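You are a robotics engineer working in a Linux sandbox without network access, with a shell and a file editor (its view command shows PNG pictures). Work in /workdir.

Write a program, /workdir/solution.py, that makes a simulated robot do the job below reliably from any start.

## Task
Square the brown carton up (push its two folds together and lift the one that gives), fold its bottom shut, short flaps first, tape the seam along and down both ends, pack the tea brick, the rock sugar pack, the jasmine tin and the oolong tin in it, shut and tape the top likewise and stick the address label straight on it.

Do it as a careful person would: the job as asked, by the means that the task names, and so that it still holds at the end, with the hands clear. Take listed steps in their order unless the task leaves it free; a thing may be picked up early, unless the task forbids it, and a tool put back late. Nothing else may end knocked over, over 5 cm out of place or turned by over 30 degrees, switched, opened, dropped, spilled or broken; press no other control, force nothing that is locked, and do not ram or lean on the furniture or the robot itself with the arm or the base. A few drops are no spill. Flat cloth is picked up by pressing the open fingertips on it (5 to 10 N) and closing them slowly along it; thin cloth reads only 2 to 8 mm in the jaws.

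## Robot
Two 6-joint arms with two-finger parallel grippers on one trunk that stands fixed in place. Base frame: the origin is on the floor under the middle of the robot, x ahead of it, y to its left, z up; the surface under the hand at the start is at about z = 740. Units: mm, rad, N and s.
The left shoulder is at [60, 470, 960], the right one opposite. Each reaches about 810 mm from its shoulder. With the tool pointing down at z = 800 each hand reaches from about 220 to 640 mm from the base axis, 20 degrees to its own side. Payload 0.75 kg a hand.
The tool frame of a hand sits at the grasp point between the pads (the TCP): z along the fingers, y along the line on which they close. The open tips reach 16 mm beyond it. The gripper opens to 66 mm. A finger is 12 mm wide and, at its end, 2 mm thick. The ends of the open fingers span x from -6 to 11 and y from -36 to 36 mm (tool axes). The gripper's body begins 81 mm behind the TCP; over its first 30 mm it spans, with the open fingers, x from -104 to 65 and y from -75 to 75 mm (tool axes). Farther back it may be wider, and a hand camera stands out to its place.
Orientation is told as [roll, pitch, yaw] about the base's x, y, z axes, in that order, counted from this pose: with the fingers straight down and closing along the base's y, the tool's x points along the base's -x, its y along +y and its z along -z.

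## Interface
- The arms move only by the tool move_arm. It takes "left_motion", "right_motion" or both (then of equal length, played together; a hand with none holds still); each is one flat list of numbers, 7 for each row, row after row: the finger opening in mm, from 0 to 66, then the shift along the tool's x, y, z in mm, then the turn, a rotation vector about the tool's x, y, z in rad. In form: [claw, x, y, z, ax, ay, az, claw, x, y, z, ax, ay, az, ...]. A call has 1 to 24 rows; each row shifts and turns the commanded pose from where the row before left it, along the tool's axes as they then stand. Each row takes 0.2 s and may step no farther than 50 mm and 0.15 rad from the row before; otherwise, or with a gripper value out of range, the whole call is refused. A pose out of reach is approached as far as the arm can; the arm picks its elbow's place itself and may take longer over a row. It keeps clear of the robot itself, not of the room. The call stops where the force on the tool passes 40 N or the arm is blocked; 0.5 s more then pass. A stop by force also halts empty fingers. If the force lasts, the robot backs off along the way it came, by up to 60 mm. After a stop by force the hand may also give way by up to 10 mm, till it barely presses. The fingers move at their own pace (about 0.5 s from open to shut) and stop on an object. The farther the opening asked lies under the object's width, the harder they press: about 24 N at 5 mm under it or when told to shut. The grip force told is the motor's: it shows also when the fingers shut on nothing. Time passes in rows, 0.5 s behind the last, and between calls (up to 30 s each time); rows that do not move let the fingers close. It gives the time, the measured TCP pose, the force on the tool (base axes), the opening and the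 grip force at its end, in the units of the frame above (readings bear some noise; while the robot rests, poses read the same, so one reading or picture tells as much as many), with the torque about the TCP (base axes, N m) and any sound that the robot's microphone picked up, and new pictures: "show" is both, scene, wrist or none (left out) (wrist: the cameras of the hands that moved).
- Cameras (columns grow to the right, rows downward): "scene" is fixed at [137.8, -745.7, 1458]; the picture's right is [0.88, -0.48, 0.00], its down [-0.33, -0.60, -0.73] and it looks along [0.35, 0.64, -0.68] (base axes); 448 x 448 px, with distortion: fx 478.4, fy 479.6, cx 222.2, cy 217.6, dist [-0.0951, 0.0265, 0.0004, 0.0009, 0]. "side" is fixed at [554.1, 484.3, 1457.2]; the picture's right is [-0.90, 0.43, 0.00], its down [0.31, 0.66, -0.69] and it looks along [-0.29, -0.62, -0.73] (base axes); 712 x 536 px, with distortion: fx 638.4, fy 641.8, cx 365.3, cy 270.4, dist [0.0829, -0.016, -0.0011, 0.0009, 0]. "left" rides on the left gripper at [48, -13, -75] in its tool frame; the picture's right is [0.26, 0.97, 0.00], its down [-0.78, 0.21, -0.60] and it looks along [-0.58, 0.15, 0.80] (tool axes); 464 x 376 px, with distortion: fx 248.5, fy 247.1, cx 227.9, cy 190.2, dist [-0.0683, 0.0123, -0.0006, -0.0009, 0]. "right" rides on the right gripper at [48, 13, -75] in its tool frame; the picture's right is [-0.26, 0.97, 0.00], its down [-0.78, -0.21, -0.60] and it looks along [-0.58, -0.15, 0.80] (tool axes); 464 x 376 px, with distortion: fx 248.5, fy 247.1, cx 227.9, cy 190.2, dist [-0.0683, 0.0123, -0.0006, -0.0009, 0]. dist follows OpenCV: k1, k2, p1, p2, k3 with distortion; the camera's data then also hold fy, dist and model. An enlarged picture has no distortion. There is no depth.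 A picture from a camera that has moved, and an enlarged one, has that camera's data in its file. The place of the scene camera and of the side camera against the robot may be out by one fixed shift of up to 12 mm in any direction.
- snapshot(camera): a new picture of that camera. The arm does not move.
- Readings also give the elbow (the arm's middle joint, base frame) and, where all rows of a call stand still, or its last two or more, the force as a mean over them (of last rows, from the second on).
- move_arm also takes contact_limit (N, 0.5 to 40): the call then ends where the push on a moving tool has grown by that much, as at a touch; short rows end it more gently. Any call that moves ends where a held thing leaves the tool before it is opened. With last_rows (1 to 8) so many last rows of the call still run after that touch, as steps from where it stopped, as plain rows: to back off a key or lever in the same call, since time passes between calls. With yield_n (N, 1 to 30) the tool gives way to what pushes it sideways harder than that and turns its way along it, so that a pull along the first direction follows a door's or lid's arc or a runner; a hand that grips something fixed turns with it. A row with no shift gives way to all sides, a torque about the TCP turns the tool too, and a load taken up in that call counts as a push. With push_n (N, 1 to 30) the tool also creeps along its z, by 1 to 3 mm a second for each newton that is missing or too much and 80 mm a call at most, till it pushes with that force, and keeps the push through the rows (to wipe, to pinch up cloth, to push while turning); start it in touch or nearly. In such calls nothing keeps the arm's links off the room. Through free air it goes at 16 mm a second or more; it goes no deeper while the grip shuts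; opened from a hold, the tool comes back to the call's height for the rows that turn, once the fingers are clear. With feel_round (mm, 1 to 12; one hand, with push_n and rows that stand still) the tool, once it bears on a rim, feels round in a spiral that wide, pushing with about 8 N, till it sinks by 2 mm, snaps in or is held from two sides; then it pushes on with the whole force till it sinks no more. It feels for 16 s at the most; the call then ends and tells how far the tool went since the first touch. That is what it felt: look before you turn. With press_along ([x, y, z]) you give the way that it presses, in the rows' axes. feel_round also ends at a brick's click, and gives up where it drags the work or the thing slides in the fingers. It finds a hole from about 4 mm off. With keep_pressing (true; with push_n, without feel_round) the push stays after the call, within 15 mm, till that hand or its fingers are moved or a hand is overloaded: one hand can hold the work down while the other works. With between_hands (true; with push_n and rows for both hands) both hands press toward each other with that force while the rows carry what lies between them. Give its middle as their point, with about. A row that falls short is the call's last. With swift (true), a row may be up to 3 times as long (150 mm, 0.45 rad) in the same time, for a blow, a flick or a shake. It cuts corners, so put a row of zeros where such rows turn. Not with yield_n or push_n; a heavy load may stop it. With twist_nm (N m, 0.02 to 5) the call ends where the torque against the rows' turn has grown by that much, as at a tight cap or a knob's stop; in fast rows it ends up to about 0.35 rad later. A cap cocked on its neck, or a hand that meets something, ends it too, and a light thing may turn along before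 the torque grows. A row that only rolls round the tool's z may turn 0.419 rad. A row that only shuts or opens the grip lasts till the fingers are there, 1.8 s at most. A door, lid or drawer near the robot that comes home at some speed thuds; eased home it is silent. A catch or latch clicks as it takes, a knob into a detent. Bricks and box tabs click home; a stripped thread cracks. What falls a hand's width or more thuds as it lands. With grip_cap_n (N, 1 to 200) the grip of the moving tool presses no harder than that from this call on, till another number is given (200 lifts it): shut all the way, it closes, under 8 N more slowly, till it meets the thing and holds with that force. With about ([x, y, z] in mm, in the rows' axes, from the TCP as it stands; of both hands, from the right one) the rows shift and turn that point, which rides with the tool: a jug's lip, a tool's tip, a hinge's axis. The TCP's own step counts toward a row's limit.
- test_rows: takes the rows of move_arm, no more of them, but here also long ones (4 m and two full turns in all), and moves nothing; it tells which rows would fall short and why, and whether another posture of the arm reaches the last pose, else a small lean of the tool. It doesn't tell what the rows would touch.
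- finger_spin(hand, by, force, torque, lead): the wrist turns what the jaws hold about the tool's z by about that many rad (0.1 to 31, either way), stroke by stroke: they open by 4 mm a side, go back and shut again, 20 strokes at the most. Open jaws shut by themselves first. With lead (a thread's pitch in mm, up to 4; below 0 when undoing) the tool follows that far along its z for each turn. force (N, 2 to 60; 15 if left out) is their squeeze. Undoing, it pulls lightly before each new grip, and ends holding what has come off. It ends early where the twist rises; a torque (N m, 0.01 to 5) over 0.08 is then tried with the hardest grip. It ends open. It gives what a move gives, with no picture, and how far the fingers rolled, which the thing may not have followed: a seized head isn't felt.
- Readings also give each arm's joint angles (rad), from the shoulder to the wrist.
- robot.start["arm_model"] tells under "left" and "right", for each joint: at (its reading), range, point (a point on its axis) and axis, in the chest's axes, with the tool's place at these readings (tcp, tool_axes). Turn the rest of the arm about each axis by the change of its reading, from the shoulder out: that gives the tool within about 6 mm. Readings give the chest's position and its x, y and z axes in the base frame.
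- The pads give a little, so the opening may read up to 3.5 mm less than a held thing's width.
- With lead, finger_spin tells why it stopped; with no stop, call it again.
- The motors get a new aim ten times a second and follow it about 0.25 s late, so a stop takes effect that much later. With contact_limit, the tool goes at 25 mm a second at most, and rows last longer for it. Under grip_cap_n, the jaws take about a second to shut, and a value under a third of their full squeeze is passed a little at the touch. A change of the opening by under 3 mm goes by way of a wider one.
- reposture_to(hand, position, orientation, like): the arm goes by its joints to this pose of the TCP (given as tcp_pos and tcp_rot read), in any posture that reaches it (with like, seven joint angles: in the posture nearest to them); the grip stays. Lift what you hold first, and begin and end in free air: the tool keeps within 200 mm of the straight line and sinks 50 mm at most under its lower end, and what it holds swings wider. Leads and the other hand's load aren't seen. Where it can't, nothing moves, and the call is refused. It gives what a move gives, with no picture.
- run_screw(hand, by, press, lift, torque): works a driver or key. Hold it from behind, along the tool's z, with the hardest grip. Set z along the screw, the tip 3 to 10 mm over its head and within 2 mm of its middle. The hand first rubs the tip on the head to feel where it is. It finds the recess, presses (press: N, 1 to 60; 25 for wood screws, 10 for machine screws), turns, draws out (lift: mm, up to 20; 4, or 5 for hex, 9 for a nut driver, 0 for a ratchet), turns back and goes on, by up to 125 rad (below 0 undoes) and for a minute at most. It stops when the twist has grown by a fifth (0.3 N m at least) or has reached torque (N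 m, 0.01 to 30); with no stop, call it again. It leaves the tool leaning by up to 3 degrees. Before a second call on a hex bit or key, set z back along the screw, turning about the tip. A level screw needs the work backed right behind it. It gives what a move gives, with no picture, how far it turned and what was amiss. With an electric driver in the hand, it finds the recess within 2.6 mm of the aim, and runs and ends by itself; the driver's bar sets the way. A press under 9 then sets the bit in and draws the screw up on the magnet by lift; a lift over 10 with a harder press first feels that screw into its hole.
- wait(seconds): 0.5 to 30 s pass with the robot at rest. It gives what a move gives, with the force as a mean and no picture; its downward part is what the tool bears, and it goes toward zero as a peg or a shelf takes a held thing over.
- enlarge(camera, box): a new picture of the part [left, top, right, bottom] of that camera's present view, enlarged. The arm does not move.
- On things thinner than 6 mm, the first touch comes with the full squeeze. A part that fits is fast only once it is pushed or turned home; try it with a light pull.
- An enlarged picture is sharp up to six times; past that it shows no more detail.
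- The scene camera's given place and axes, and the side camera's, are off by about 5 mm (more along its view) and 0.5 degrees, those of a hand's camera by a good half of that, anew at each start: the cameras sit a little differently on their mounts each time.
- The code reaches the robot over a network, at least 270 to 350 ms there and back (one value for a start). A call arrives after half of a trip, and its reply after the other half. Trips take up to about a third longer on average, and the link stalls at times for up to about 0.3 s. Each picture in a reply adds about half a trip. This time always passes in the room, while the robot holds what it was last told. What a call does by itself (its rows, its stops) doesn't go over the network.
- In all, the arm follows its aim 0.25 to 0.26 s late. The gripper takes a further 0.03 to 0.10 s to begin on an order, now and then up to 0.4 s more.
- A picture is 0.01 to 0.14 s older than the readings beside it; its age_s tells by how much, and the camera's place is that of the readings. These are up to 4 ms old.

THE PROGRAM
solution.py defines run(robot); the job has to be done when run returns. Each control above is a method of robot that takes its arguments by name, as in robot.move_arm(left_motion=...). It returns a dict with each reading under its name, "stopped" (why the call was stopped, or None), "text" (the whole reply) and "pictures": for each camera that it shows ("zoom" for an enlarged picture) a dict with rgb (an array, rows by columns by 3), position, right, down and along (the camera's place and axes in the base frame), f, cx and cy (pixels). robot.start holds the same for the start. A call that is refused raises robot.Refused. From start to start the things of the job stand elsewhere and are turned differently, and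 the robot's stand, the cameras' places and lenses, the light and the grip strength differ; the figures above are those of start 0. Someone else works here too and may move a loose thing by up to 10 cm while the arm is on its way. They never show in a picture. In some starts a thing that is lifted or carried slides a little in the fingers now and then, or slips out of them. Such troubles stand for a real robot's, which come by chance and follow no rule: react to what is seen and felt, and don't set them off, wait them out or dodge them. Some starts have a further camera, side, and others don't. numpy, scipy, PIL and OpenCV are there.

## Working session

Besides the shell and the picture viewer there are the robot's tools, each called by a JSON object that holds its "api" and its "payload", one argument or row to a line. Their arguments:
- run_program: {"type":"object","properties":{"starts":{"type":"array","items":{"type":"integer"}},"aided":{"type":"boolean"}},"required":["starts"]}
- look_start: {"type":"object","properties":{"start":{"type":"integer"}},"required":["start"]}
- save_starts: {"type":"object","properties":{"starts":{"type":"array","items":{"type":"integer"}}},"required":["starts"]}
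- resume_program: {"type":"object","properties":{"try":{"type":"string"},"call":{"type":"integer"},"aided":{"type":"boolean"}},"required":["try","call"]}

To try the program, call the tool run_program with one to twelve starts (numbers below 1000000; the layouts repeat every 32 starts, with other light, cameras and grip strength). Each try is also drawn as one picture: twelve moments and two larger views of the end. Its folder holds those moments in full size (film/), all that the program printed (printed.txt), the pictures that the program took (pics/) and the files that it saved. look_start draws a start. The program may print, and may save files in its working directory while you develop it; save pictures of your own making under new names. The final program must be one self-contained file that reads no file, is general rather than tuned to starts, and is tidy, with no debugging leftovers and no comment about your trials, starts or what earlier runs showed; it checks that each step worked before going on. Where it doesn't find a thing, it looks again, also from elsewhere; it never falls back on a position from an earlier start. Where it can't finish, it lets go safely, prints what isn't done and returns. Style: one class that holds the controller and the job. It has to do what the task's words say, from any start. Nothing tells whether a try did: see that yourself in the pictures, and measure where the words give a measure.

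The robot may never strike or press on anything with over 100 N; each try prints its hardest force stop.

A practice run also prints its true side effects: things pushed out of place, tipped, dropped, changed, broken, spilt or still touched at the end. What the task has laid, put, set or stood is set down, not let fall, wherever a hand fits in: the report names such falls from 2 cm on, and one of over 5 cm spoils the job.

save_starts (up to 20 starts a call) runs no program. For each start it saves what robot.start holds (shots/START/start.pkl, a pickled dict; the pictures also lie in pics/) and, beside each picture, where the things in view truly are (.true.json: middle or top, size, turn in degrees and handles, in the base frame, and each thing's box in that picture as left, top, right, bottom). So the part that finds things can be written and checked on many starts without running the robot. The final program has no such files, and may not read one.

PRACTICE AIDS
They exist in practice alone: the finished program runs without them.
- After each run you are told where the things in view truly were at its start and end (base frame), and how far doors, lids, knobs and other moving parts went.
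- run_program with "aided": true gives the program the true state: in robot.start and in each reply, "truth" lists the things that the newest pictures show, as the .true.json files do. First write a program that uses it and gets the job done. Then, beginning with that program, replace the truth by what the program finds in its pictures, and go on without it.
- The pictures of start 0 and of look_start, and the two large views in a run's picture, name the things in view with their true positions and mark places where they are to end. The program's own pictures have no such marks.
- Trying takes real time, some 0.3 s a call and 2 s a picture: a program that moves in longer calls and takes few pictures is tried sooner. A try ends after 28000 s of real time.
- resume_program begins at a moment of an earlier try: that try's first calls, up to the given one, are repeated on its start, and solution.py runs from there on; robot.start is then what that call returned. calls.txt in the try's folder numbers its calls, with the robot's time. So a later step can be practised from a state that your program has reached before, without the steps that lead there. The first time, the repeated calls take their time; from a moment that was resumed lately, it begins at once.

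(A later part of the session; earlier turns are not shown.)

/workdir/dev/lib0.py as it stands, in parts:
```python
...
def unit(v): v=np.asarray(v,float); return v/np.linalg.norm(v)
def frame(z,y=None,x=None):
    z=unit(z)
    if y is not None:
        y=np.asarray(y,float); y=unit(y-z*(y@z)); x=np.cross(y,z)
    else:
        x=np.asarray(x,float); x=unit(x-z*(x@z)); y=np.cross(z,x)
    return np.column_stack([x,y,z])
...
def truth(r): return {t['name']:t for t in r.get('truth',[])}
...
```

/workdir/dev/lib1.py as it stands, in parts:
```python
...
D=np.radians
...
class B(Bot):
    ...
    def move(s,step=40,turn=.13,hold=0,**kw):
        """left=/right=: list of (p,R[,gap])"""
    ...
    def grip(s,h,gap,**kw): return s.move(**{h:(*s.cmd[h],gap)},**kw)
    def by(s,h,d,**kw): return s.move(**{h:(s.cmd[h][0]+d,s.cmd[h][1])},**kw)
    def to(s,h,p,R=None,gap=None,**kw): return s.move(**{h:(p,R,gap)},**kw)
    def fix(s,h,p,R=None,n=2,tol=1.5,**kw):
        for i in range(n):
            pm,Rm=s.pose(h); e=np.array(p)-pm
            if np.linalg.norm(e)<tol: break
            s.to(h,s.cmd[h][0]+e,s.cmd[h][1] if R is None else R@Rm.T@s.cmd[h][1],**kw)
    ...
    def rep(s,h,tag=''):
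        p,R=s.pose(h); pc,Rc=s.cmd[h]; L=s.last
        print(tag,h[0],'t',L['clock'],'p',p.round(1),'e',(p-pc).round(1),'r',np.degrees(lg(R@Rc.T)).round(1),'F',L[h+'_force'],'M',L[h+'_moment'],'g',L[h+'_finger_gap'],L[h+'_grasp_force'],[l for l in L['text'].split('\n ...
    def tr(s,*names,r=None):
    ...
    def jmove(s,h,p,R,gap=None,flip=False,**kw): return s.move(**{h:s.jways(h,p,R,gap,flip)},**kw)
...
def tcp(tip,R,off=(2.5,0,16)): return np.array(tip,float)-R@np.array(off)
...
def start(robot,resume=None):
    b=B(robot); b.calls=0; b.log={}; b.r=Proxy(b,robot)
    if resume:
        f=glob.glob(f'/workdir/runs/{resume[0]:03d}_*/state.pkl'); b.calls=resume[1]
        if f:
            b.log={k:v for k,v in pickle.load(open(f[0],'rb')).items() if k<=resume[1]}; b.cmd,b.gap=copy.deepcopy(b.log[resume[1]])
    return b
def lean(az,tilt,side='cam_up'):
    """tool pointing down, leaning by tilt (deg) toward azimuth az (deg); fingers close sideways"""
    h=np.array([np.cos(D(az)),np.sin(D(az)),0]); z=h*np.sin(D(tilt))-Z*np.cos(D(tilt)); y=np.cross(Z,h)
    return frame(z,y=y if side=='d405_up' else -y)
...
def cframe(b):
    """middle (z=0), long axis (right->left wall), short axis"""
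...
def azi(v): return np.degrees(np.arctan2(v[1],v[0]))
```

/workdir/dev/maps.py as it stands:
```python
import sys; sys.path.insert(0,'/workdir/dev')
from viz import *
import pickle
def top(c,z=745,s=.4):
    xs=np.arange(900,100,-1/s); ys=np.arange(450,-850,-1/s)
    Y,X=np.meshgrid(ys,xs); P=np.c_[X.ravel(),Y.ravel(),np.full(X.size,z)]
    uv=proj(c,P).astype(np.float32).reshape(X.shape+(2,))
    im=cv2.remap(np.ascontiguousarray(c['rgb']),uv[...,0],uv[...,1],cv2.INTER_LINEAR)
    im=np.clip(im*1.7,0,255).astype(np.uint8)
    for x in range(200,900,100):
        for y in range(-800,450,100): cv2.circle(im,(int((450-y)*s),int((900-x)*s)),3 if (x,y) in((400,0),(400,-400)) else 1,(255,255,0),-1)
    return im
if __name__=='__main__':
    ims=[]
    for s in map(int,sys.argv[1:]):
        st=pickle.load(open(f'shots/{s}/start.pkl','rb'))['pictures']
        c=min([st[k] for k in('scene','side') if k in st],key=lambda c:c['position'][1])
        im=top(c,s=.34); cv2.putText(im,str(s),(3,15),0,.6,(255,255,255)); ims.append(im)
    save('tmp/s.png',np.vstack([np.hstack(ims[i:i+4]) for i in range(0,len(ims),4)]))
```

```bash
cd /workdir && cat dev/lib0.py dev/lib1.py
```

```text
import numpy as np, json, pickle
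from scipy.spatial.transform import Rotation as Rot
np.set_printoptions(precision=2,suppress=True,linewidth=200)
R0=np.diag([-1.,1,-1])
def rv(v): return Rot.from_rotvec(np.asarray(v,float)).as_matrix()
def lg(R): return Rot.from_matrix(R).as_rotvec()
def rpy(a): return Rot.from_euler('xyz',a).as_matrix()@R0
def unit(v): v=np.asarray(v,float); return v/np.linalg.norm(v)
def frame(z,y=None,x=None):
    z=unit(z)
    if y is not None:
        y=np.asarray(y,float); y=unit(y-z*(y@z)); x=np.cross(y,z)
    else:
        x=np.asarray(x,float); x=unit(x-z*(x@z)); y=np.cross(z,x)
    return np.column_stack([x,y,z])
class Bot:
    def __init__(s,robot):
        s.r=robot; s.last=robot.start
        s.cmd={h:s.pose(h) for h in('left','right')}
        s.gap={h:66. for h in('left','right')}
    def pose(s,h): return np.array(s.last[h+'_tcp_pos'],float),rpy(s.last[h+'_tcp_rot'])
    def rows(s,h,p,R,n,gap):
        p0,Rc=s.cmd[h]; w=lg(Rc.T@R); out=[]
        for i in range(n):
            Ri=Rc@rv(w*i/n)
            out.append([gap,*(Ri.T@(p-p0)/n),*(w/n)])
        return out
    def go(s,h,p,R=None,gap=None,step=40,turn=.13,**kw):
        p=np.array(p,float); p0,Rc=s.cmd[h]
        if R is None: R=Rc
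        if gap is not None: s.gap[h]=gap
        n=max(1,int(np.ceil(max(np.linalg.norm(p-p0)/step,np.linalg.norm(lg(Rc.T@R))/turn))))
        rows=s.rows(h,p,R,n,s.gap[h])
        for i in range(0,n,24):
            s.last=s.r.move_arm(**{h+'_motion':[float(v) for r in rows[i:i+24] for v in r]},**kw)
        s.cmd[h]=(p,R)
        return s.last
    def rep(s,h,tag=''):
        p,R=s.pose(h); pc,Rc=s.cmd[h]
        print(tag,h,'t',s.last['clock'],'pos',p,'err',p-pc,'rot',np.degrees(lg(R@Rc.T)),'F',s.last[h+'_force'],'gap',s.last[h+'_finger_gap'],s.last['stopped'])
CAM={'left':(np.array([48.,-13,-75]),np.array([[.26,.97,0],[-.78,.21,-.6],[-.58,.15,.8]])),
     'right':(np.array([48.,13,-75]),np.array([[-.26,.97,0],[-.78,-.21,-.6],[-.58,-.15,.8]]))}
def lookpose(h,target,d,dist,xhint,pix=(0,-.3)):
    """tool pose that puts target on a camera ray pointing along d"""
    c,A=CAM[h]; ray=unit(A.T@np.array([pix[0],pix[1],1.]))
    R=frame(d,x=xhint)@frame(ray,x=[1,0,0]).T
    return np.array(target,float)-unit(d)*dist-R@c,R
def truth(r): return {t['name']:t for t in r.get('truth',[])}
def proj(cam,P):
    P=np.atleast_2d(P)-cam['position']; z=P@cam['along']; x=P@cam['right']/z; y=P@cam['down']/z
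    if cam.get('dist') is not None:
        k1,k2,p1,p2,k3=cam['dist']; r2=x*x+y*y; k=1+k1*r2+k2*r2*r2+k3*r2**3
        x,y=x*k+2*p1*x*y+p2*(r2+2*x*x),y*k+p1*(r2+2*y*y)+2*p2*x*y
    return np.c_[cam['cx']+cam['f']*x,cam['cy']+cam.get('fy',cam['f'])*y]
from lib0 import *
SH={'left':np.array([60.,470,960]),'right':np.array([60.,-470,960])}
SG={'left':-1.,'right':1.}
LO=np.array([-3.054,-1.815,0.035,-3.054,-1.833,-3.054]); HI=np.array([3.054,1.222,3.107,3.054,2.199,3.054])
def Rz(a): c,s=np.cos(a),np.sin(a); return np.array([[c,-s,0],[s,c,0],[0,0,1.]])
def Ry(a): c,s=np.cos(a),np.sin(a); return np.array([[c,0,s],[0,1.,0],[-s,0,c]])
def Rx(a): c,s=np.cos(a),np.sin(a); return np.array([[1.,0,0],[0,c,-s],[0,s,c]])
def wrap(a): return (a+np.pi)%(2*np.pi)-np.pi
D=np.radians
def fk(h,q):
    g=SG[h]; A=Rz(g*q[0]); E=SH[h]+A@Ry(q[1]+.196)@[0,0,305.85]; F=A@Ry(q[1]+q[2]); W=E+F@[0,0,300.]
    R=F@Rz(g*q[3])@Ry(q[4])@Rz(g*q[5]); return W+R@[0,0,199.74],R,E,W
def ik(h,p,R,flip=False):
    """joints, and the margin of reach (mm)"""
    g=SG[h]; w=np.asarray(p)-199.74*R[:,2]-SH[h]; d=np.linalg.norm(w); m=605.85-d; d=min(d,605.8)
    a0=np.arctan2(w[1],w[0]); th=np.arctan2(np.hypot(w[0],w[1]),w[2])
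    a=np.arccos(np.clip((305.85**2+d*d-300**2)/(2*305.85*d),-1,1)); b=np.arccos(np.clip((300**2+d*d-305.85**2)/(600*d),-1,1))
    q1=th-a-.196; q2=th+b-q1
    M=(Rz(a0)@Ry(q1+q2)).T@R; q4=np.arccos(np.clip(M[2,2],-1,1)); q3=np.arctan2(M[1,2],M[0,2]); q5=np.arctan2(M[2,1],-M[2,0])
    if flip: q3,q4,q5=wrap(q3+np.pi),-q4,wrap(q5+np.pi)
    return np.array([g*a0,q1,q2,g*q3,q4,g*q5]),m
def q6(r,h): q=r[h+'_joint angles']; return np.array([q[0],q[1],q[3],q[4],q[5],q[6]])
def torpy(R): return Rot.from_matrix(R@R0.T).as_euler('xyz')
class Halt(Exception): pass
class B(Bot):
    def plan(s,h,ways,step,turn,ns=None):
        p0,Rc=s.cmd[h]; out=[]; cnt=[]
        for k,(p,R,gap) in enumerate(ways):
            p=np.array(p,float); w=lg(Rc.T@R)
            n=ns[k] if ns else max(1,int(np.ceil(max(np.linalg.norm(p-p0)/step,np.linalg.norm(w)/turn))))
            cnt.append(n)
            for i in range(n):
                out.append((p0+(p-p0)*(i+1)/n,Rc@rv(w*(i+1)/n),gap))
            p0,Rc=p,R
        return out,cnt
    def move(s,step=40,turn=.13,hold=0,**kw):
        """left=/right=: list of (p,R[,gap])"""
        W={}
        for h in('left','right'):
            if h in kw:
                w=kw.pop(h); w=[w] if isinstance(w,tuple) else w; L=[]; Rl=s.cmd[h][1]
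                for t in w:
                    if len(t)>2 and t[2] is not None: s.gap[h]=t[2]
                    Rl=Rl if len(t)<2 or t[1] is None else t[1]
                    L.append((t[0],Rl,s.gap[h]))
                W[h]=L
        ns=np.max([s.plan(h,W[h],step,turn)[1] for h in W],0).tolist()
        P={h:s.plan(h,W[h],step,turn,ns)[0] for h in W}
        for h in P:
            P[h]+=[P[h][-1]]*hold
            for p,R,g in P[h]:
                q,m=ik(h,p,R)
                if m<3 or (q<LO).any() or (q>HI).any(): print('REACH',h,p,q,round(m)); break
        n=len(P[h]); show=kw.pop('show',None)
        for i in range(0,n,24):
            a=dict(kw)
            if show and i+24>=n: a['show']=show
            for h in P:
                p0,Rc=s.cmd[h]; rows=[]
                for p,R,g in P[h][i:i+24]:
                    rows+=[g,*(Rc.T@(p-p0)),*lg(Rc.T@R)]; p0,Rc=p,R
                a[h+'_motion']=[float(v) for v in rows]; s.cmd[h]=(p0,Rc)
            s.last=s.r.move_arm(**a); s.n+=1
            if s.last['stopped'] or 'short' in s.last['text']:
                print('STOP',str(s.last['stopped'])[8:70],[l for l in s.last['text'].split('\n') if 'short' in l] or '')
                for h in P: s.cmd[h]=s.pose(h)
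                if s.strict: s.r.snapshot(camera='scene'); raise Halt()
                break
        return s.last
    n=0; strict=True
    def grip(s,h,gap,**kw): return s.move(**{h:(*s.cmd[h],gap)},**kw)
    def by(s,h,d,**kw): return s.move(**{h:(s.cmd[h][0]+d,s.cmd[h][1])},**kw)
    def to(s,h,p,R=None,gap=None,**kw): return s.move(**{h:(p,R,gap)},**kw)
    def fix(s,h,p,R=None,n=2,tol=1.5,**kw):
        for i in range(n):
            pm,Rm=s.pose(h); e=np.array(p)-pm
            if np.linalg.norm(e)<tol: break
            s.to(h,s.cmd[h][0]+e,s.cmd[h][1] if R is None else R@Rm.T@s.cmd[h][1],**kw)
    def sync(s,h,p,R):
        s.last=s.r.reposture_to(hand=h,position=[float(v) for v in p],orientation=[float(v) for v in torpy(R)],like=s.last[h+'_joint angles']); s.cmd[h]=(np.array(p,float),R)
    def rep(s,h,tag=''):
        p,R=s.pose(h); pc,Rc=s.cmd[h]; L=s.last
        print(tag,h[0],'t',L['clock'],'p',p.round(1),'e',(p-pc).round(1),'r',np.degrees(lg(R@Rc.T)).round(1),'F',L[h+'_force'],'M',L[h+'_moment'],'g',L[h+'_finger_gap'],L[h+'_grasp_force'],[l for l in L['text'].split('\n') if 'sound' in l or 'heard' in l] or '')
    def tr(s,*names,r=None):
        T=truth(r or s.last)
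        for n in names:
            if n=='carton':
                c=T.get('brown carton'); 
                print('   carton',c and (c['centre'],c['yaw'],c['tilt']),' '.join(''.join(w[0] for w in k.split()[2:4]).upper()+'=%g'%t['now'] for k,t in sorted(T.items()) if 'now' in t and abs(t['now'])>.5))
            else:
                for k,t in T.items():
                    if n in k: print('  ',{a:b for a,b in t.items() if a not in('box',)})
    def q(s,h):
        qm=q6(s.last,h); c=[ik(h,*s.cmd[h],flip=f)[0] for f in(False,True)]
        return min(c,key=lambda q:np.abs(q-qm).sum())
    def jways(s,h,p,R,gap=None,flip=False):
        q0=s.q(h); q1,m=ik(h,p,R,flip)
        if m<3 or (q1<LO).any() or (q1>HI).any(): print('REACH jmove',h,q1,m)
        n=1
        while True:
            W=[fk(h,q0+(q1-q0)*i/n)[:2] for i in range(n+1)]
            if all(np.linalg.norm(a[0]-b[0])<39 and np.linalg.norm(lg(a[1].T@b[1]))<.125 for a,b in zip(W,W[1:])): break
            n+=1
        return [(a,b,gap) for a,b in W[1:]]
    def jmove(s,h,p,R,gap=None,flip=False,**kw): return s.move(**{h:s.jways(h,p,R,gap,flip)},**kw)
Z=np.array([0,0,1.]); X=np.array([1.,0,0]); Y=np.array([0,1.,0])
def tcp(tip,R,off=(2.5,0,16)): return np.array(tip,float)-R@np.array(off)
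import glob,os,copy
class Proxy:
    def __init__(s,b,robot): s.b=b; s.robot=robot; s.start=robot.start; s.Refused=robot.Refused
    def __getattr__(s,k):
        def f(**a):
            s.b.calls+=1
            s.b.log[s.b.calls-1]=s.b.log.get(s.b.calls-1) or copy.deepcopy((s.b.cmd,s.b.gap))
            r=getattr(s.robot,k)(**a)
            s.b.log[s.b.calls]=copy.deepcopy((s.b.cmd,s.b.gap)); pickle.dump(s.b.log,open('state.pkl','wb'))
            return r
        return f
def start(robot,resume=None):
    b=B(robot); b.calls=0; b.log={}; b.r=Proxy(b,robot)
    if resume:
        f=glob.glob(f'/workdir/runs/{resume[0]:03d}_*/state.pkl'); b.calls=resume[1]
        if f:
            b.log={k:v for k,v in pickle.load(open(f[0],'rb')).items() if k<=resume[1]}; b.cmd,b.gap=copy.deepcopy(b.log[resume[1]])
    return b
def lean(az,tilt,side='cam_up'):
    """tool pointing down, leaning by tilt (deg) toward azimuth az (deg); fingers close sideways"""
    h=np.array([np.cos(D(az)),np.sin(D(az)),0]); z=h*np.sin(D(tilt))-Z*np.cos(D(tilt)); y=np.cross(Z,h)
    return frame(z,y=y if side=='d405_up' else -y)
ROLLER=np.array([235,-33.5,0])
def gunframe(az,phi):
    """hanging gun: tool points level toward azimuth az; phi as for a top surface"""
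    w=-np.array([np.cos(D(az)),np.sin(D(az)),0]); t=np.cross(w,Z); f=D(phi)
    u=np.cos(f)*Z-np.sin(f)*t; v=np.sin(f)*Z+np.cos(f)*t
    return np.column_stack([u,v,w])
def gunpose(P,G,g=(50,0,0)): return np.array(P,float)+G@(np.array(g)-ROLLER),G@np.diag([-1.,1,-1])
def zoom(b,P,half=45,cam='scene'):
    c=b.r.start['pictures'].get(cam) or CAMS[cam]; u,v=proj(c,np.array(P,float))[0]; h,w=c['rgb'].shape[:2]
    u=min(max(u,half),w-half); v=min(max(v,half),h-half)
    return b.r.enlarge(camera=cam,box=[int(u-half),int(v-half),int(u+half),int(v+half)])
CAMS=pickle.load(open('/workdir/shots/7/start.pkl','rb'))['pictures']
def gunrep(b):
    t=truth(b.last).get('red tape gun')
    if not t: return print('   no gun')
    d=np.array(t['centre'])-t['handles'][0]; print('   gun c',t['centre'],'d',d,'tilt',t['tilt'],'foot',t['foot_top_z'][0])

def guarded(f):
    def run(robot):
        try: f(robot)
        except Halt: print('HALT')
    return run
def cframe(b):
    """middle (z=0), long axis (right->left wall), short axis"""
    T=truth(b.last); g=lambda n: np.array(T['brown carton'+n]['centre'])*[1,1,0]
    if 'brown carton left wall' in T and 'brown carton right wall' in T:
        a=unit(g(' left wall')-g(' right wall')); c=(g(' left wall')+g(' right wall'))/2
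    else:
        y=D(T['brown carton']['yaw']); a=-np.array([np.cos(y),np.sin(y),0]); c=np.array(T['brown carton inside']['top'])*[1,1,0]
    if a[1]<0: a=-a
    return c,a,np.cross(a,Z)
def azi(v): return np.degrees(np.arctan2(v[1],v[0]))
```

```bash
cd /workdir && cat dev/geo.py dev/e1.py dev/viz.py dev/maps2.py; ls runs; ls runs/025*; ls start0/pics; cat shots/7/pics/000_side.true.json | head -c 6000
```

```text
from lib1 import *
def boxpts(lo,hi,d=7):
    ax=[np.linspace(a,b,max(2,int(np.ceil((b-a)/d))+1)) for a,b in zip(lo,hi)]
    P=np.stack(np.meshgrid(*ax,indexing='ij'),-1).reshape(-1,3)
    return P[(np.isclose(P,lo)|np.isclose(P,hi)).any(1)]
def hand(h,gap):
    s=1 if h=='right' else -1; out={}
    F=[]
    for z in np.linspace(16,-72,16):
        t=min(1,(16-z)/62); x0=-3-24*t; x1=8+11*t; w=1.5+24.5*t
        for g in(1,-1): F.append(boxpts([x0,gap/2,z],[x1,gap/2+w,z+.01])*[1,g,1])
    out['finger']=np.vstack(F)
    out['rail']=boxpts([-20,-75,-98],[20,75,-72]); out['motor']=boxpts([-40,-24,-165],[15,24,-98])
    out['d405']=np.vstack([boxpts([-108,-21,-133],[-65,21,-93]),boxpts([-70,-15,-150],[-40,15,-120])])
    out['cube']=boxpts([42,13*s-11,-92],[62,13*s+11,-72]); out['wrist']=boxpts([-25,-30,-220],[25,30,-165])
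    return out
def carton(c,Rm,flaps={},wall=90):
    """c middle of the walls, Rm columns: long axis a, short axis b, up. flaps: {'+a':angle...} upper flaps, 'l+a' lower"""
    B={}
    def add(n,ctr,A,half): B[n]=(c+Rm@ctr,Rm@A,np.array(half,float))
    for n,d,e,L,W,hz in(('+a',X,Y,107,74,47),('-a',-X,Y,107,74,47),('+b',Y,X,77,107,51),('-b',-Y,X,77,107,51)):
        add('w'+n,d*(L+1.5),np.column_stack([d,e,Z]),[1.5,W+3,hz])
        for pre,sg in(('',1),('l',-1)):
            a=D(flaps.get(pre+n,0)); u=sg*Z*np.cos(a)-d*np.sin(a); nn=d*np.cos(a)+sg*Z*np.sin(a)
            add('f'+pre+n,d*L+sg*Z*hz+u*40+nn*1.5,np.column_stack([nn,e,u]),[1.5,W,40])
    return B
def dist(P,box):
    c,A,h=box; q=np.abs((P-c)@A)-h
_H={}
def clear(h,p,R,gap,B,skip=(),top=3):
    H=_H.get((h,gap)) or _H.setdefault((h,gap),hand(h,gap)); out=[]
    for k,P in H.items():
        W=p+P@R.T
        out.append((round(W[:,2].min()-740,1),k,'table'))
        for n,b in B.items():
            if (k,n) not in skip: out.append((round(float(dist(W,b).min()),1),k,n))
    return [(float(a),b,c) for a,b,c in sorted(out)[:top]]
import sys; sys.path.insert(0,'/workdir/dev')
from lib1 import *
@guarded
def run(robot):
    b=start(robot,(24,82))
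    b.move(left=(b.cmd['left'][0]+[-40,140,60],),right=(b.cmd['right'][0]+[0,-70,10],)); b.r.snapshot(camera='scene'); b.tr('carton')
    c,a,n=cframe(b); R=lean(90,55,'d405_up')
    b.to('right',tcp(c-a*150+Z*840,R),R,66); b.to('right',tcp([400,-250,840],R),step=12); b.by('right',[0,-40,0]); b.by('right',[0,0,200],show='scene'); b.tr('carton')
    for s in(1,-1):
        c,a,n=cframe(b); R=lean(azi(n),25,'d405_up'); p=c+s*a*62+n*38
        b.jmove('right',tcp(p+Z*1030,R),R,0)
        for z in(960,920,900,885,870):
            b.to('right',tcp(p+Z*z,R),step=10); print(z,b.last['right_force'],(b.pose('right')[0]-b.cmd['right'][0]).round(),end=''); b.tr('carton')
        b.r.snapshot(camera='scene')
        b.to('right',tcp(p+Z*1030,R),step=20); b.tr('carton')
import numpy as np, json, cv2, sys
sys.path.insert(0,'/workdir/dev')
from lib0 import *
def load(path):
    c=json.load(open(path[:-4]+'.json'))
    for k in('position','right','down','along'): c[k]=np.array(c[k])
    c['rgb']=cv2.imread(path)[:,:,::-1]
    return c
def ortho(c,z,x0,x1,y0,y1,s=3,grid=10):
    xs=np.arange(x0,x1,1/s); ys=np.arange(y1,y0,-1/s)
    X,Y=np.meshgrid(xs,ys); uv=proj(c,np.c_[X.ravel(),Y.ravel(),np.full(X.size,z)]).astype(np.float32).reshape(X.shape+(2,))
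    im=cv2.remap(np.ascontiguousarray(c['rgb']),uv[...,0],uv[...,1],cv2.INTER_CUBIC)
    im=np.clip(im*1.6,0,255).astype(np.uint8)
    if grid:
        for x in range(int(np.ceil(x0/grid)*grid),int(x1),grid):
            for y in range(int(np.ceil(y0/grid)*grid),int(y1),grid):
                cv2.circle(im,(int((x-x0)*s),int((y1-y)*s)),1,(255,255,0),-1)
        for x in range(int(np.ceil(x0/grid/5)*grid*5),int(x1),grid*5): cv2.putText(im,str(x),(int((x-x0)*s),10),0,.4,(255,255,0))
        for y in range(int(np.ceil(y0/grid/5)*grid*5),int(y1),grid*5): cv2.putText(im,str(y),(0,int((y1-y)*s)),0,.4,(255,255,0))
    return im
def save(p,im): cv2.imwrite(p,np.ascontiguousarray(im[:,:,::-1]))
import sys; sys.path.insert(0,'/workdir/dev')
from viz import *
from maps import top
import pickle,glob
def things(s):
    T={}
    for f in glob.glob(f'/workdir/shots/{s}/pics/*.true.json'):
        for t in json.load(open(f))['things']: T[t['name']]=t
    return T
if __name__=='__main__':
  ims=[]; S=.29
  for s in range(32):
    st=pickle.load(open(f'shots/{s}/start.pkl','rb'))['pictures']
    c=min([st[k] for k in('scene','side') if k in st],key=lambda c:c['position'][1])
    im=top(c,s=S); T=things(s)
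    px=lambda P:(int((450-P[1])*S),int((900-P[0])*S))
    for n,col in(('tea brick',(255,255,200)),('rock sugar pack',(255,128,0)),('jasmine tin',(0,255,0)),('oolong tin',(255,0,255)),('address label',(255,255,255))):
        if n in T:
            t=T[n]; a=np.radians(t['yaw']); u=np.array([np.cos(a),np.sin(a)]); v=np.array([-u[1],u[0]]); c0=np.array(t['centre'][:2]); l,w=t['size'][:2]
            cv2.polylines(im,[np.array([px(c0+i*u*l/2+j*v*w/2) for i,j in((1,1),(1,-1),(-1,-1),(-1,1))])],True,col,1)
    cv2.putText(im,str(s),(3,15),0,.6,(255,255,255)); ims.append(im[22:-12])
  for i,s in enumerate(range(32)): cv2.putText(ims[i],str(s),(3,15),0,.6,(255,255,255))
  save('tmp/s.png',np.vstack([np.hstack(ims[i:i+4]) for i in range(0,len(ims),4)]))
003_start7
004_start7
005_start7
006_start7
007_start7
008_start7
009_start7
010_start7
011_start7
012_start7
013_start7
014_start7
015_start7
016_start7
017_start7
018_start7
019_start7
020_start7
021_start7
022_start7
023_start7
024_start7
025_start7
calls.txt
film
film.png
pics
printed.txt
solution.py
state.pkl
000_left.json
000_left.png
000_right.json
000_right.png
000_scene.json
000_scene.png
000_side.json
000_side.png
{"time_s": 0.0, "things": [{"name": "brown carton", "centre": [420.0, -190.0, 742.0], "size": [220.0, 101.0, 4.0], "yaw": -90.0, "tilt": 0, "foot_top_z": [740.0, 743.0]}, {"name": "tea brick", "centre": [449.0, 41.0, 753.0], "size": [85.0, 52.0, 26.0], "yaw": 155.0, "tilt": 0, "foot_top_z": [740.0, 766.0], "box": [372, 216, 410, 245]}, {"name": "brown carton inside", "top": [375.0, -190.0, 823.0], "size": [208.0, 148.0], "yaw": -90.0}, {"name": "rock sugar pack", "centre": [527.0, 179.0, 758.0], "size": [75.0, 50.0, 36.0], "yaw": -177.0, "tilt": 0, "foot_top_z": [740.0, 776.0], "box": [412, 188, 441, 210]}, {"name":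 "jasmine tin", "centre": [410.0, 151.0, 760.0], "size": [54.0, 54.0, 40.0], "yaw": 84.0, "tilt": 0, "foot_top_z": [740.0, 780.0], "box": [373, 189, 392, 212]}, {"name": "oolong tin", "centre": [618.0, -65.0, 760.0], "size": [54.0, 54.0, 40.0], "yaw": -180.0, "tilt": 0, "foot_top_z": [740.0, 780.0], "box": [441, 249, 464, 275]}, {"name": "address label", "centre": [583.0, 60.0, 815.0], "size": [70.0, 100.0, 0.0], "yaw": -90.0, "tilt": 0, "foot_top_z": [814.0, 816.0], "box": [424, 202, 465, 222]}, {"name": "brown carton front bottom flap", "centre": [329.0, -190.0, 742.0], "handles": [[296.0, -154.0, 742.0]], "moves": "turns", "axis": [0.0, 1.0, 0.0], "pivot": [369.0, -190.0, 742.0], "now": 0.0, "shut_open": [90.0, 0.0], "box": [306, 257, 339, 303]}, {"name": "brown carton left bottom flap", "centre": [333.0, -160.0, 748.0], "handles": [[300.0, -186.0, 749.0]], "moves": "turns", "axis": [0.0, -1.0, 0.03], "pivot": [373.0, -160.0, 748.0], "now": 0.0, "shut_open": [90.0, 0.0], "box": [307, 257, 353, 302]}, {"name": "brown carton back bottom flap", "centre": [329.0, -350.0, 751.0], "handles": [[296.0, -386.0, 751.0]], "moves": "turns", "axis": [0.0, -1.0, 0.0], "pivot": [369.0, -350.0, 751.0], "now": 0.0, "shut_open": [90.0, 0.0], "box": [282, 299, 339, 375]}, {"name": "brown carton left wall", "centre": [420.0, -160.0, 748.0], "moves": "turns", "axis": [-1.0, 0.0, 0.0], "pivot": [420.0, -240.0, 749.0], "now": 2.0, "shut_open": [90.0, 0.0], "box": [341, 259, 391, 307]}, {"name": "brown carton back wall", "centre": [420.0, -350.0, 751.0], "moves": "turns", "axis": [-1.0, 0.0, 0.0], "pivot": [420.0, -460.0, 749.0], "now": 178.0, "shut_open": [90.0, 0.0], "box": [318, 302, 382, 383]}, {"name": "brown carton right bottom flap", "centre": [333.0, -380.0, 745.0], "handles": [[300.0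, -354.0, 744.0]], "moves": "turns", "axis": [0.0, 1.0, -0.03], "pivot": [373.0, -380.0, 745.0], "now": -0.0, "shut_open": [90.0, 0.0], "box": [283, 370, 318, 377]}, {"name": "brown carton right wall", "centre": [420.0, -380.0, 745.0], "moves": "turns", "axis": [-1.0, 0.0, 0.0], "pivot": [420.0, -300.0, 743.0], "now": 2.0, "shut_open": [90.0, 0.0], "box": [320, 377, 365, 384]}, {"name": "brown carton left top flap", "centre": [507.0, -160.0, 748.0], "handles": [[540.0, -160.0, 748.0]], "moves": "turns", "axis": [0.0, 1.0, -0.03], "pivot": [467.0, -160.0, 748.0], "now": 0.0, "shut_open": [90.0, 0.0], "box": [381, 264, 423, 311]}, {"name": "brown carton front top flap", "centre": [511.0, -190.0, 742.0], "handles": [[544.0, -190.0, 742.0]], "moves": "turns", "axis": [0.0, -1.0, 0.0], "pivot": [471.0, -190.0, 742.0], "now": 0.0, "shut_open": [90.0, 0.0], "box": [382, 269, 425, 330]}]}
```

View /workdir/start0/pics/000_side.png

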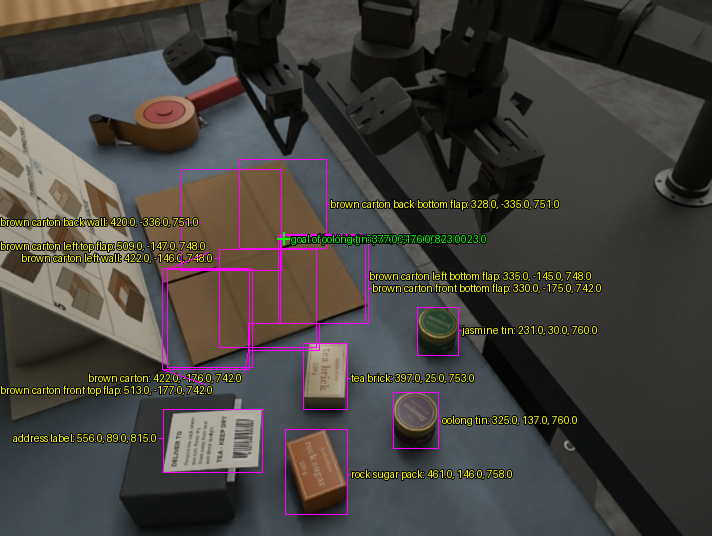

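View /workdir/start0/pics/000_scene.png

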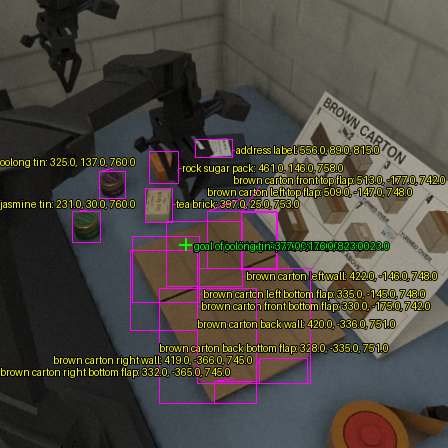

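```bash
cd /workdir && for r in runs/0*; do echo $r $(ls $r/pics 2>/dev/null | grep png | wc -l); done; ls tmp; ls runs/003_start7/pics runs/004_start7/pics runs/005_start7/pics runs/006_start7/pics | grep png | tr '\n' ' '
```

```text
runs/003_start7 12
runs/004_start7 17
runs/005_start7 22
runs/006_start7 16
runs/007_start7 14
runs/008_start7 17
runs/009_start7 12
runs/010_start7 7
runs/011_start7 5
runs/012_start7 4
runs/013_start7 7
runs/014_start7 7
runs/015_start7 12
runs/016_start7 6
runs/017_start7 5
runs/018_start7 6
runs/019_start7 3
runs/020_start7 5
runs/021_start7 5
runs/022_start7 4
runs/023_start7 5
runs/024_start7 4
runs/025_start7 4
fing0.pkl
fing1.pkl
fing2.pkl
s.png
000_left.png 000_right.png 000_scene.png 000_side.png 001_zoom.png 002_zoom.png 003_zoom.png 004_zoom.png 005_zoom.png 006_zoom.png 007_zoom.png 008_side.png 000_left.png 000_right.png 000_scene.png 000_side.png 020_right.png 020_scene.png 021_right.png 021_scene.png 022_right.png 022_scene.png 023_right.png 023_scene.png 024_zoom.png 025_right.png 025_scene.png 026_right.png 026_scene.png 000_left.png 000_right.png 000_scene.png 000_side.png 002_right.png 003_zoom.png 004_right.png 006_zoom.png 007_right.png 008_zoom.png 009_right.png 011_right.png 012_zoom.png 013_right.png 014_zoom.png 016_right.png 017_zoom.png 018_right.png 020_zoom.png 021_right.png 023_right.png 024_zoom.png 000_left.png 000_right.png 000_scene.png 000_side.png 007_right.png 010_right.png 010_scene.png 015_right.png 023_right.png 026_right.png 026_scene.png 031_right.png 041_right.png 044_right.png 044_scene.png 049_right.png 
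```

```bash
cd /workdir && cat dev/sheet.py; python dev/sheet.py tmp/s.png 4 400 runs/005_start7/pics/0{02_right,03_zoom,04_right,06_zoom,07_right,08_zoom,09_right,11_right,12_zoom,13_right,14_zoom,17_zoom}.png
```

```text
import sys
from PIL import Image, ImageDraw
def sheet(paths,out,cols=4,w=448,labels=None):
    ims=[Image.open(p).convert('RGB') for p in paths]
    h=max(int(i.height*w/i.width) for i in ims)
    rows=(len(ims)+cols-1)//cols
    S=Image.new('RGB',(cols*w,rows*h))
    for k,i in enumerate(ims):
        j=i.resize((w,int(i.height*w/i.width)),Image.LANCZOS)
        d=ImageDraw.Draw(j); d.text((3,3),labels[k] if labels else '/'.join(paths[k].split('/')[-3:]),fill=(255,255,0))
        S.paste(j,((k%cols)*w,(k//cols)*h))
    S.save(out)
if __name__=='__main__':
    sheet(sys.argv[4:],sys.argv[1],int(sys.argv[2]),int(sys.argv[3]))
```

View /workdir/tmp/s.png

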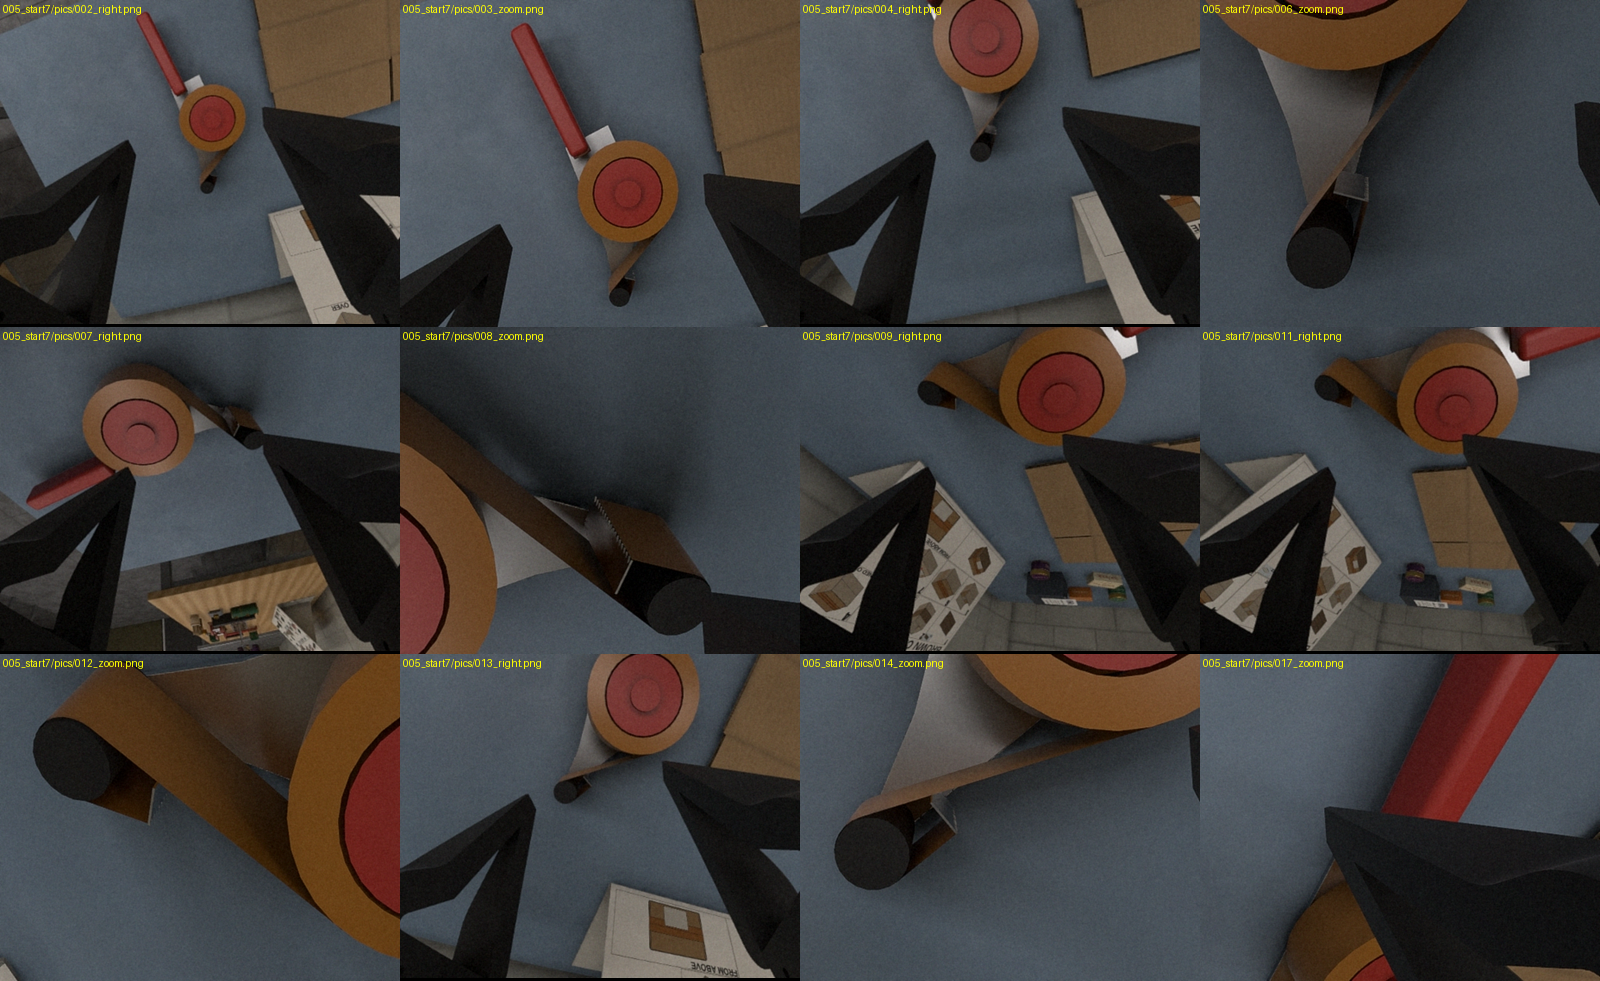

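```bash
cd /workdir && tail -25 runs/025_start7/calls.txt | cut -c1-150; cat runs/024_start7/solution.py; cat runs/023_start7/solution.py; cat runs/024_start7/printed.txt | cut -c1-220 | tail -30
```

```text
80 182.9 s move_arm
81 184.4 s move_arm
82 185.9 s move_arm
83 187.6 s move_arm
84 188.0 s snapshot
85 190.0 s move_arm
86 192.8 s move_arm
87 193.8 s move_arm
88 195.8 s move_arm
89 200.5 s move_arm
90 203.0 s move_arm
91 204.8 s move_arm
92 206.0 s move_arm
93 207.2 s move_arm
94 208.5 s move_arm
95 208.9 s snapshot
96 211.8 s move_arm
97 213.7 s move_arm
98 216.1 s move_arm
99 217.8 s move_arm
100 219.1 s move_arm
101 220.4 s move_arm
102 221.7 s move_arm
103 222.1 s snapshot
104 224.9 s move_arm
import sys; sys.path.insert(0,'/workdir/dev')
from lib1 import *
@guarded
def run(robot):
    b=start(robot,(23,63))
    c=np.array([403.5,-212,0]); e=Rz(D(2))@Y
    def pose(s,a,r,ln,out=0):
        R=lean(92-180*(s>0),ln,'d405_up'); a=D(a)
        tip=c+Z*918+s*e*(110+out-r*np.sin(a))+Z*r*np.cos(a)+3*(s*e*(np.cos(a)-1)+Z*np.sin(a))
        return tcp(tip,R),R
    b.by('left',[0,60,120]); b.by('right',[0,-100,40])
    b.jmove('left',*pose(1,0,60,50,50),0); b.jmove('right',*pose(-1,0,60,50,50),0); b.r.snapshot(camera='scene')
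    def both(a,r,ln,out=0,**k):
        b.move(left=pose(1,a,r,ln,out),right=pose(-1,a,r,ln,out),step=8,**k); L=b.last
        print(a,L['left_force'],L['right_force'],(b.pose('left')[0]-b.cmd['left'][0]).round(),end=''); b.tr('carton')
    both(0,60,50,10)
    for a in(15,30,45,60,30,0): both(a,60,50)
    for a,r in((45,58),(70,52),(90,46)): both(a,r,45,**({'show':'scene'} if a==90 else {}))
    for a in(70,45,20): both(a,50,45)
    for a,r,ln in((60,45,45),(90,38,40),(110,33,33),(125,30,28),(140,28,24)): both(a,r,ln,**({'show':'scene'} if a==140 else {}))
    for a,r,ln in((110,33,33),(80,38,40),(40,45,45)): both(a,r,ln,**({'show':'scene'} if a==40 else {}))
import sys; sys.path.insert(0,'/workdir/dev')
from lib1 import *
@guarded
def run(robot):
    b=start(robot,(12,48))
    A=Rz(D(3)); E=np.array([419,-167,740.])+A@[131,0,0]
    R=A@Ry(D(10))@frame([1,0,0],y=[0,0,-1]); off=A@[-262+15,-12,166]
    b.by("right",[-120,0,80]); b.jmove('right',E+off-R[:,2]*55,R,55); b.fix('right',E+off-R[:,2]*55,n=1); b.by('right',R[:,2]*55,step=15,show='both'); b.grip('right',0); b.rep('right'); b.tr('carton')
    e=A@Y
    for a in(15,30,45,60,75,90):
        Q=rv(e*D(a)); E2=E+A@[-a/90*230,0,0]+Z*8
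        b.to('right',E2+Q@off,rv(e*D(a*8/9))@R,step=15,turn=.08,**({'show':'scene'} if a in(45,90) else {})); b.rep('right',a); b.tr('carton')
    b.by('right',[0,0,-8]); b.grip('right',40); b.by('right',[0,0,60],show='scene'); b.tr('carton')
0 [-3.7, 6.1, -1.7] [4.7, -0.9, -0.3] [ 2.  4. -0.]   carton ([322.0, -207.0, 871.0], -88.0, 90) BB=1.1 BW=96 FB=1.2 LT=1.1 LW=84 RB=1.1 RW=84
15 [-5.2, 9.7, -0.9] [4.8, -4.4, 0.6] [11. 10. -2.]   carton ([328.0, -199.0, 871.0], -90.0, 90) BB=1.1 BT=0.8 BW=95.9 FB=1 LB=13.8 LT=1.1 LW=84.1 RB=11.4 RW=84.1
30 [-5.5, 12.7, -0.6] [2.6, -5.2, 1.4] [12. 11. -2.]   carton ([329.0, -198.0, 871.0], -91.0, 90) BW=95.1 LB=26.8 LT=1.1 LW=84.9 RB=23 RW=84.9
45 [-6.1, 12.5, 0.2] [0.3, -5.4, 3.2] [15. 12. -2.]   carton ([331.0, -192.0, 871.0], -93.0, 90) BT=0.6 BW=94.5 FB=-0.9 LB=42.2 LT=1.1 LW=85.5 RB=33 RW=85.5
60 [-5.9, 12.4, 0.6] [1.7, -4.4, 5.3] [16. 11.  2.]   carton ([331.0, -192.0, 871.0], -93.0, 90) BB=-1 BW=94 FB=-1.6 LB=54.6 LT=1.1 LW=86 RB=48.8 RW=86
30 [6.2, -7.7, 1.6] [0.5, -0.1, -1.7] [  2.  -1. -11.]   carton ([321.0, -192.0, 871.0], -91.0, 90) BB=-1 BW=95.1 FB=-1.6 FT=3.7 LB=43.4 LT=1.1 LW=84.9 RB=30.2 RW=84.9
0 [5.2, -7.4, -0.2] [-0.1, 0.5, -1.9] [ -2.  -3. -14.]   carton ([321.0, -192.0, 871.0], -91.0, 90) BB=-1 BW=95.4 FB=-1.5 FT=2.1 LB=26.1 LT=1.1 LW=84.6 RB=22.5 RW=84.6
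45 [-5.2, 10.5, -0.7] [-0.8, -3.4, -0.1] [ 9.  7. -1.]   carton ([323.0, -193.0, 871.0], -92.0, 90) BB=-1 BW=94.5 FB=-1.5 LB=44.9 LT=1.1 LW=85.5 RB=39.2 RW=85.5
70 [-5.0, 10.4, 4.3] [0.9, -4.1, 8.5] [11.  7.  9.]   carton ([327.0, -193.0, 871.0], -92.0, 90) BB=-2.7 BT=1.6 BW=94.3 FB=-2.9 LB=59.1 LT=1.1 LW=85.7 RB=58 RW=85.7
90 [3.1, -2.5, 5.4] [0.2, -0.9, 12.4] [10.  2. 15.]   carton ([326.0, -193.0, 871.0], -92.0, 90) BB=-2.7 BT=1 BW=93 FB=-1.5 LB=70.8 LT=1 LW=87 RB=76.7 RW=87
70 [-4.0, 7.2, 1.1] [0.7, 0.8, 2.1] [7. 3. 0.]   carton ([322.0, -193.0, 871.0], -92.0, 90) BB=-1.5 BT=-1.3 BW=92.8 FB=-1.5 LB=67.9 LT=1 LW=87.2 RB=74.4 RW=87.2
45 [6.7, -7.4, 1.5] [0.0, 0.2, -1.5] [  2.  -2. -10.]   carton ([320.0, -193.0, 871.0], -92.0, 90) BB=-1.5 BW=93.5 FB=-1.5 FT=3.3 LB=59.2 LT=1 LW=86.5 RB=47.7 RW=86.5
20 [6.2, -7.4, 1.8] [0.5, 0.0, -3.8] [ -2.  -2. -14.]   carton ([320.0, -193.0, 871.0], -92.0, 90) BB=-1.5 BW=93.6 FB=-1.5 FT=2.4 LB=41.8 LT=1 LW=86.4 RB=39.9 RW=86.4
60 [-6.2, 9.2, 0.3] [0.9, -1.0, 3.6] [4. 3. 2.]   carton ([325.0, -197.0, 871.0], -92.0, 90) BB=-1.5 BW=93.2 FB=-1.5 LB=56.5 LT=1 LW=86.8 RB=54.6 RW=86.8
90 [-3.5, 4.8, 3.1] [-1.4, -1.2, 12.9] [ 6.  1. 11.]   carton ([326.0, -197.0, 871.0], -92.0, 90) BB=-2.4 BT=0.9 BW=92.9 FB=-1.5 LB=70.4 LT=1 LW=87.1 RB=77.2 RW=87.1
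REACH left [ 400.73 -132.57  929.59] [ 0.96  1.07  0.37  0.36  1.17 -0.62] 2
STOP  ['left hand out of reach, approached as far as the arm can: row 2 (row 2: the arm is stretched; short by 3.0 mm and 0.035 rad)']
HALT
```

```bash
cd /workdir && cat >> dev/lib1.py <<'E'
def cframe2(b):
    """middle, axis toward the left wall, axis toward the back wall"""
    T=truth(b.last); g=lambda n: np.array(T['brown carton'+n]['centre'])*[1,1,0]
    a=unit(g(' left wall')-g(' right wall')); c=(g(' left wall')+g(' right wall'))/2
    return c,a,unit(g(' back wall')-c)
E
cat > dev/e1.py <<'E'
import sys; sys.path.insert(0,'/workdir/dev')
from lib1 import *
@guarded
def run(robot):
    b=start(robot,(24,82))
    b.move(left=(b.cmd['left'][0]+[-40,180,60],),right=(b.cmd['right'][0]+[0,-70,10],)); b.r.snapshot(camera='scene'); b.tr('carton')
    c,a,n=cframe(b); print(c,a,n)
    R=frame(-Z,y=n); p=c-n*78.5+Z*990
    b.by('right',[0,0,100]); b.jmove('right',p+Z*60,R,50); b.fix('right',p+Z*60,n=1); b.by('right',-Z*60,step=20); b.grip('right',0,show='scene'); b.rep('right'); b.tr('carton')
    b.by('right',Z*18); R2=frame(-Z,y=Y); p2=np.array([410,-110-78.5,990.])
    b.to('right',p2+Z*18,R2); b.fix('right',p2+Z*12,n=1); b.tr('carton'); b.by('right',-Z*12); b.grip('right',40); b.by('right',Z*60,show='scene'); b.tr('carton')
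    c,a,n=cframe(b); e=n if n[1]>0 else -n; print(c,a,n)
    def pose(s,al,r,ln,out=0):
        R=lean(azi(e)-180*(s>0),ln,'d405_up'); al=D(al)
        tip=c+Z*922+s*e*(80+out-r*np.sin(al))+Z*r*np.cos(al)+3*(s*e*(np.cos(al)-1)+Z*np.sin(al))
        return tcp(tip,R),R
    b.by('right',[0,-100,0])
    b.jmove('left',*pose(1,0,62,55,50),0); b.jmove('right',*pose(-1,0,62,55,50),0); b.r.snapshot(camera='scene')
    def both(a,r,ln,out=0,**k):
        b.move(left=pose(1,a,r,ln,out),right=pose(-1,a,r,ln,out),step=8,**k); L=b.last
        print(a,L['left_force'],L['right_force'],(b.pose('left')[0]-b.cmd['left'][0]).round(),(b.pose('right')[0]-b.cmd['right'][0]).round(),end=''); b.tr('carton')
    both(0,62,55,10)
    for al in(15,30,45,60,75,90,100): both(al,62,55,**({'show':'scene'} if al in(45,100) else {}))
E
cp dev/e1.py solution.py
```

```text
(no output)
```

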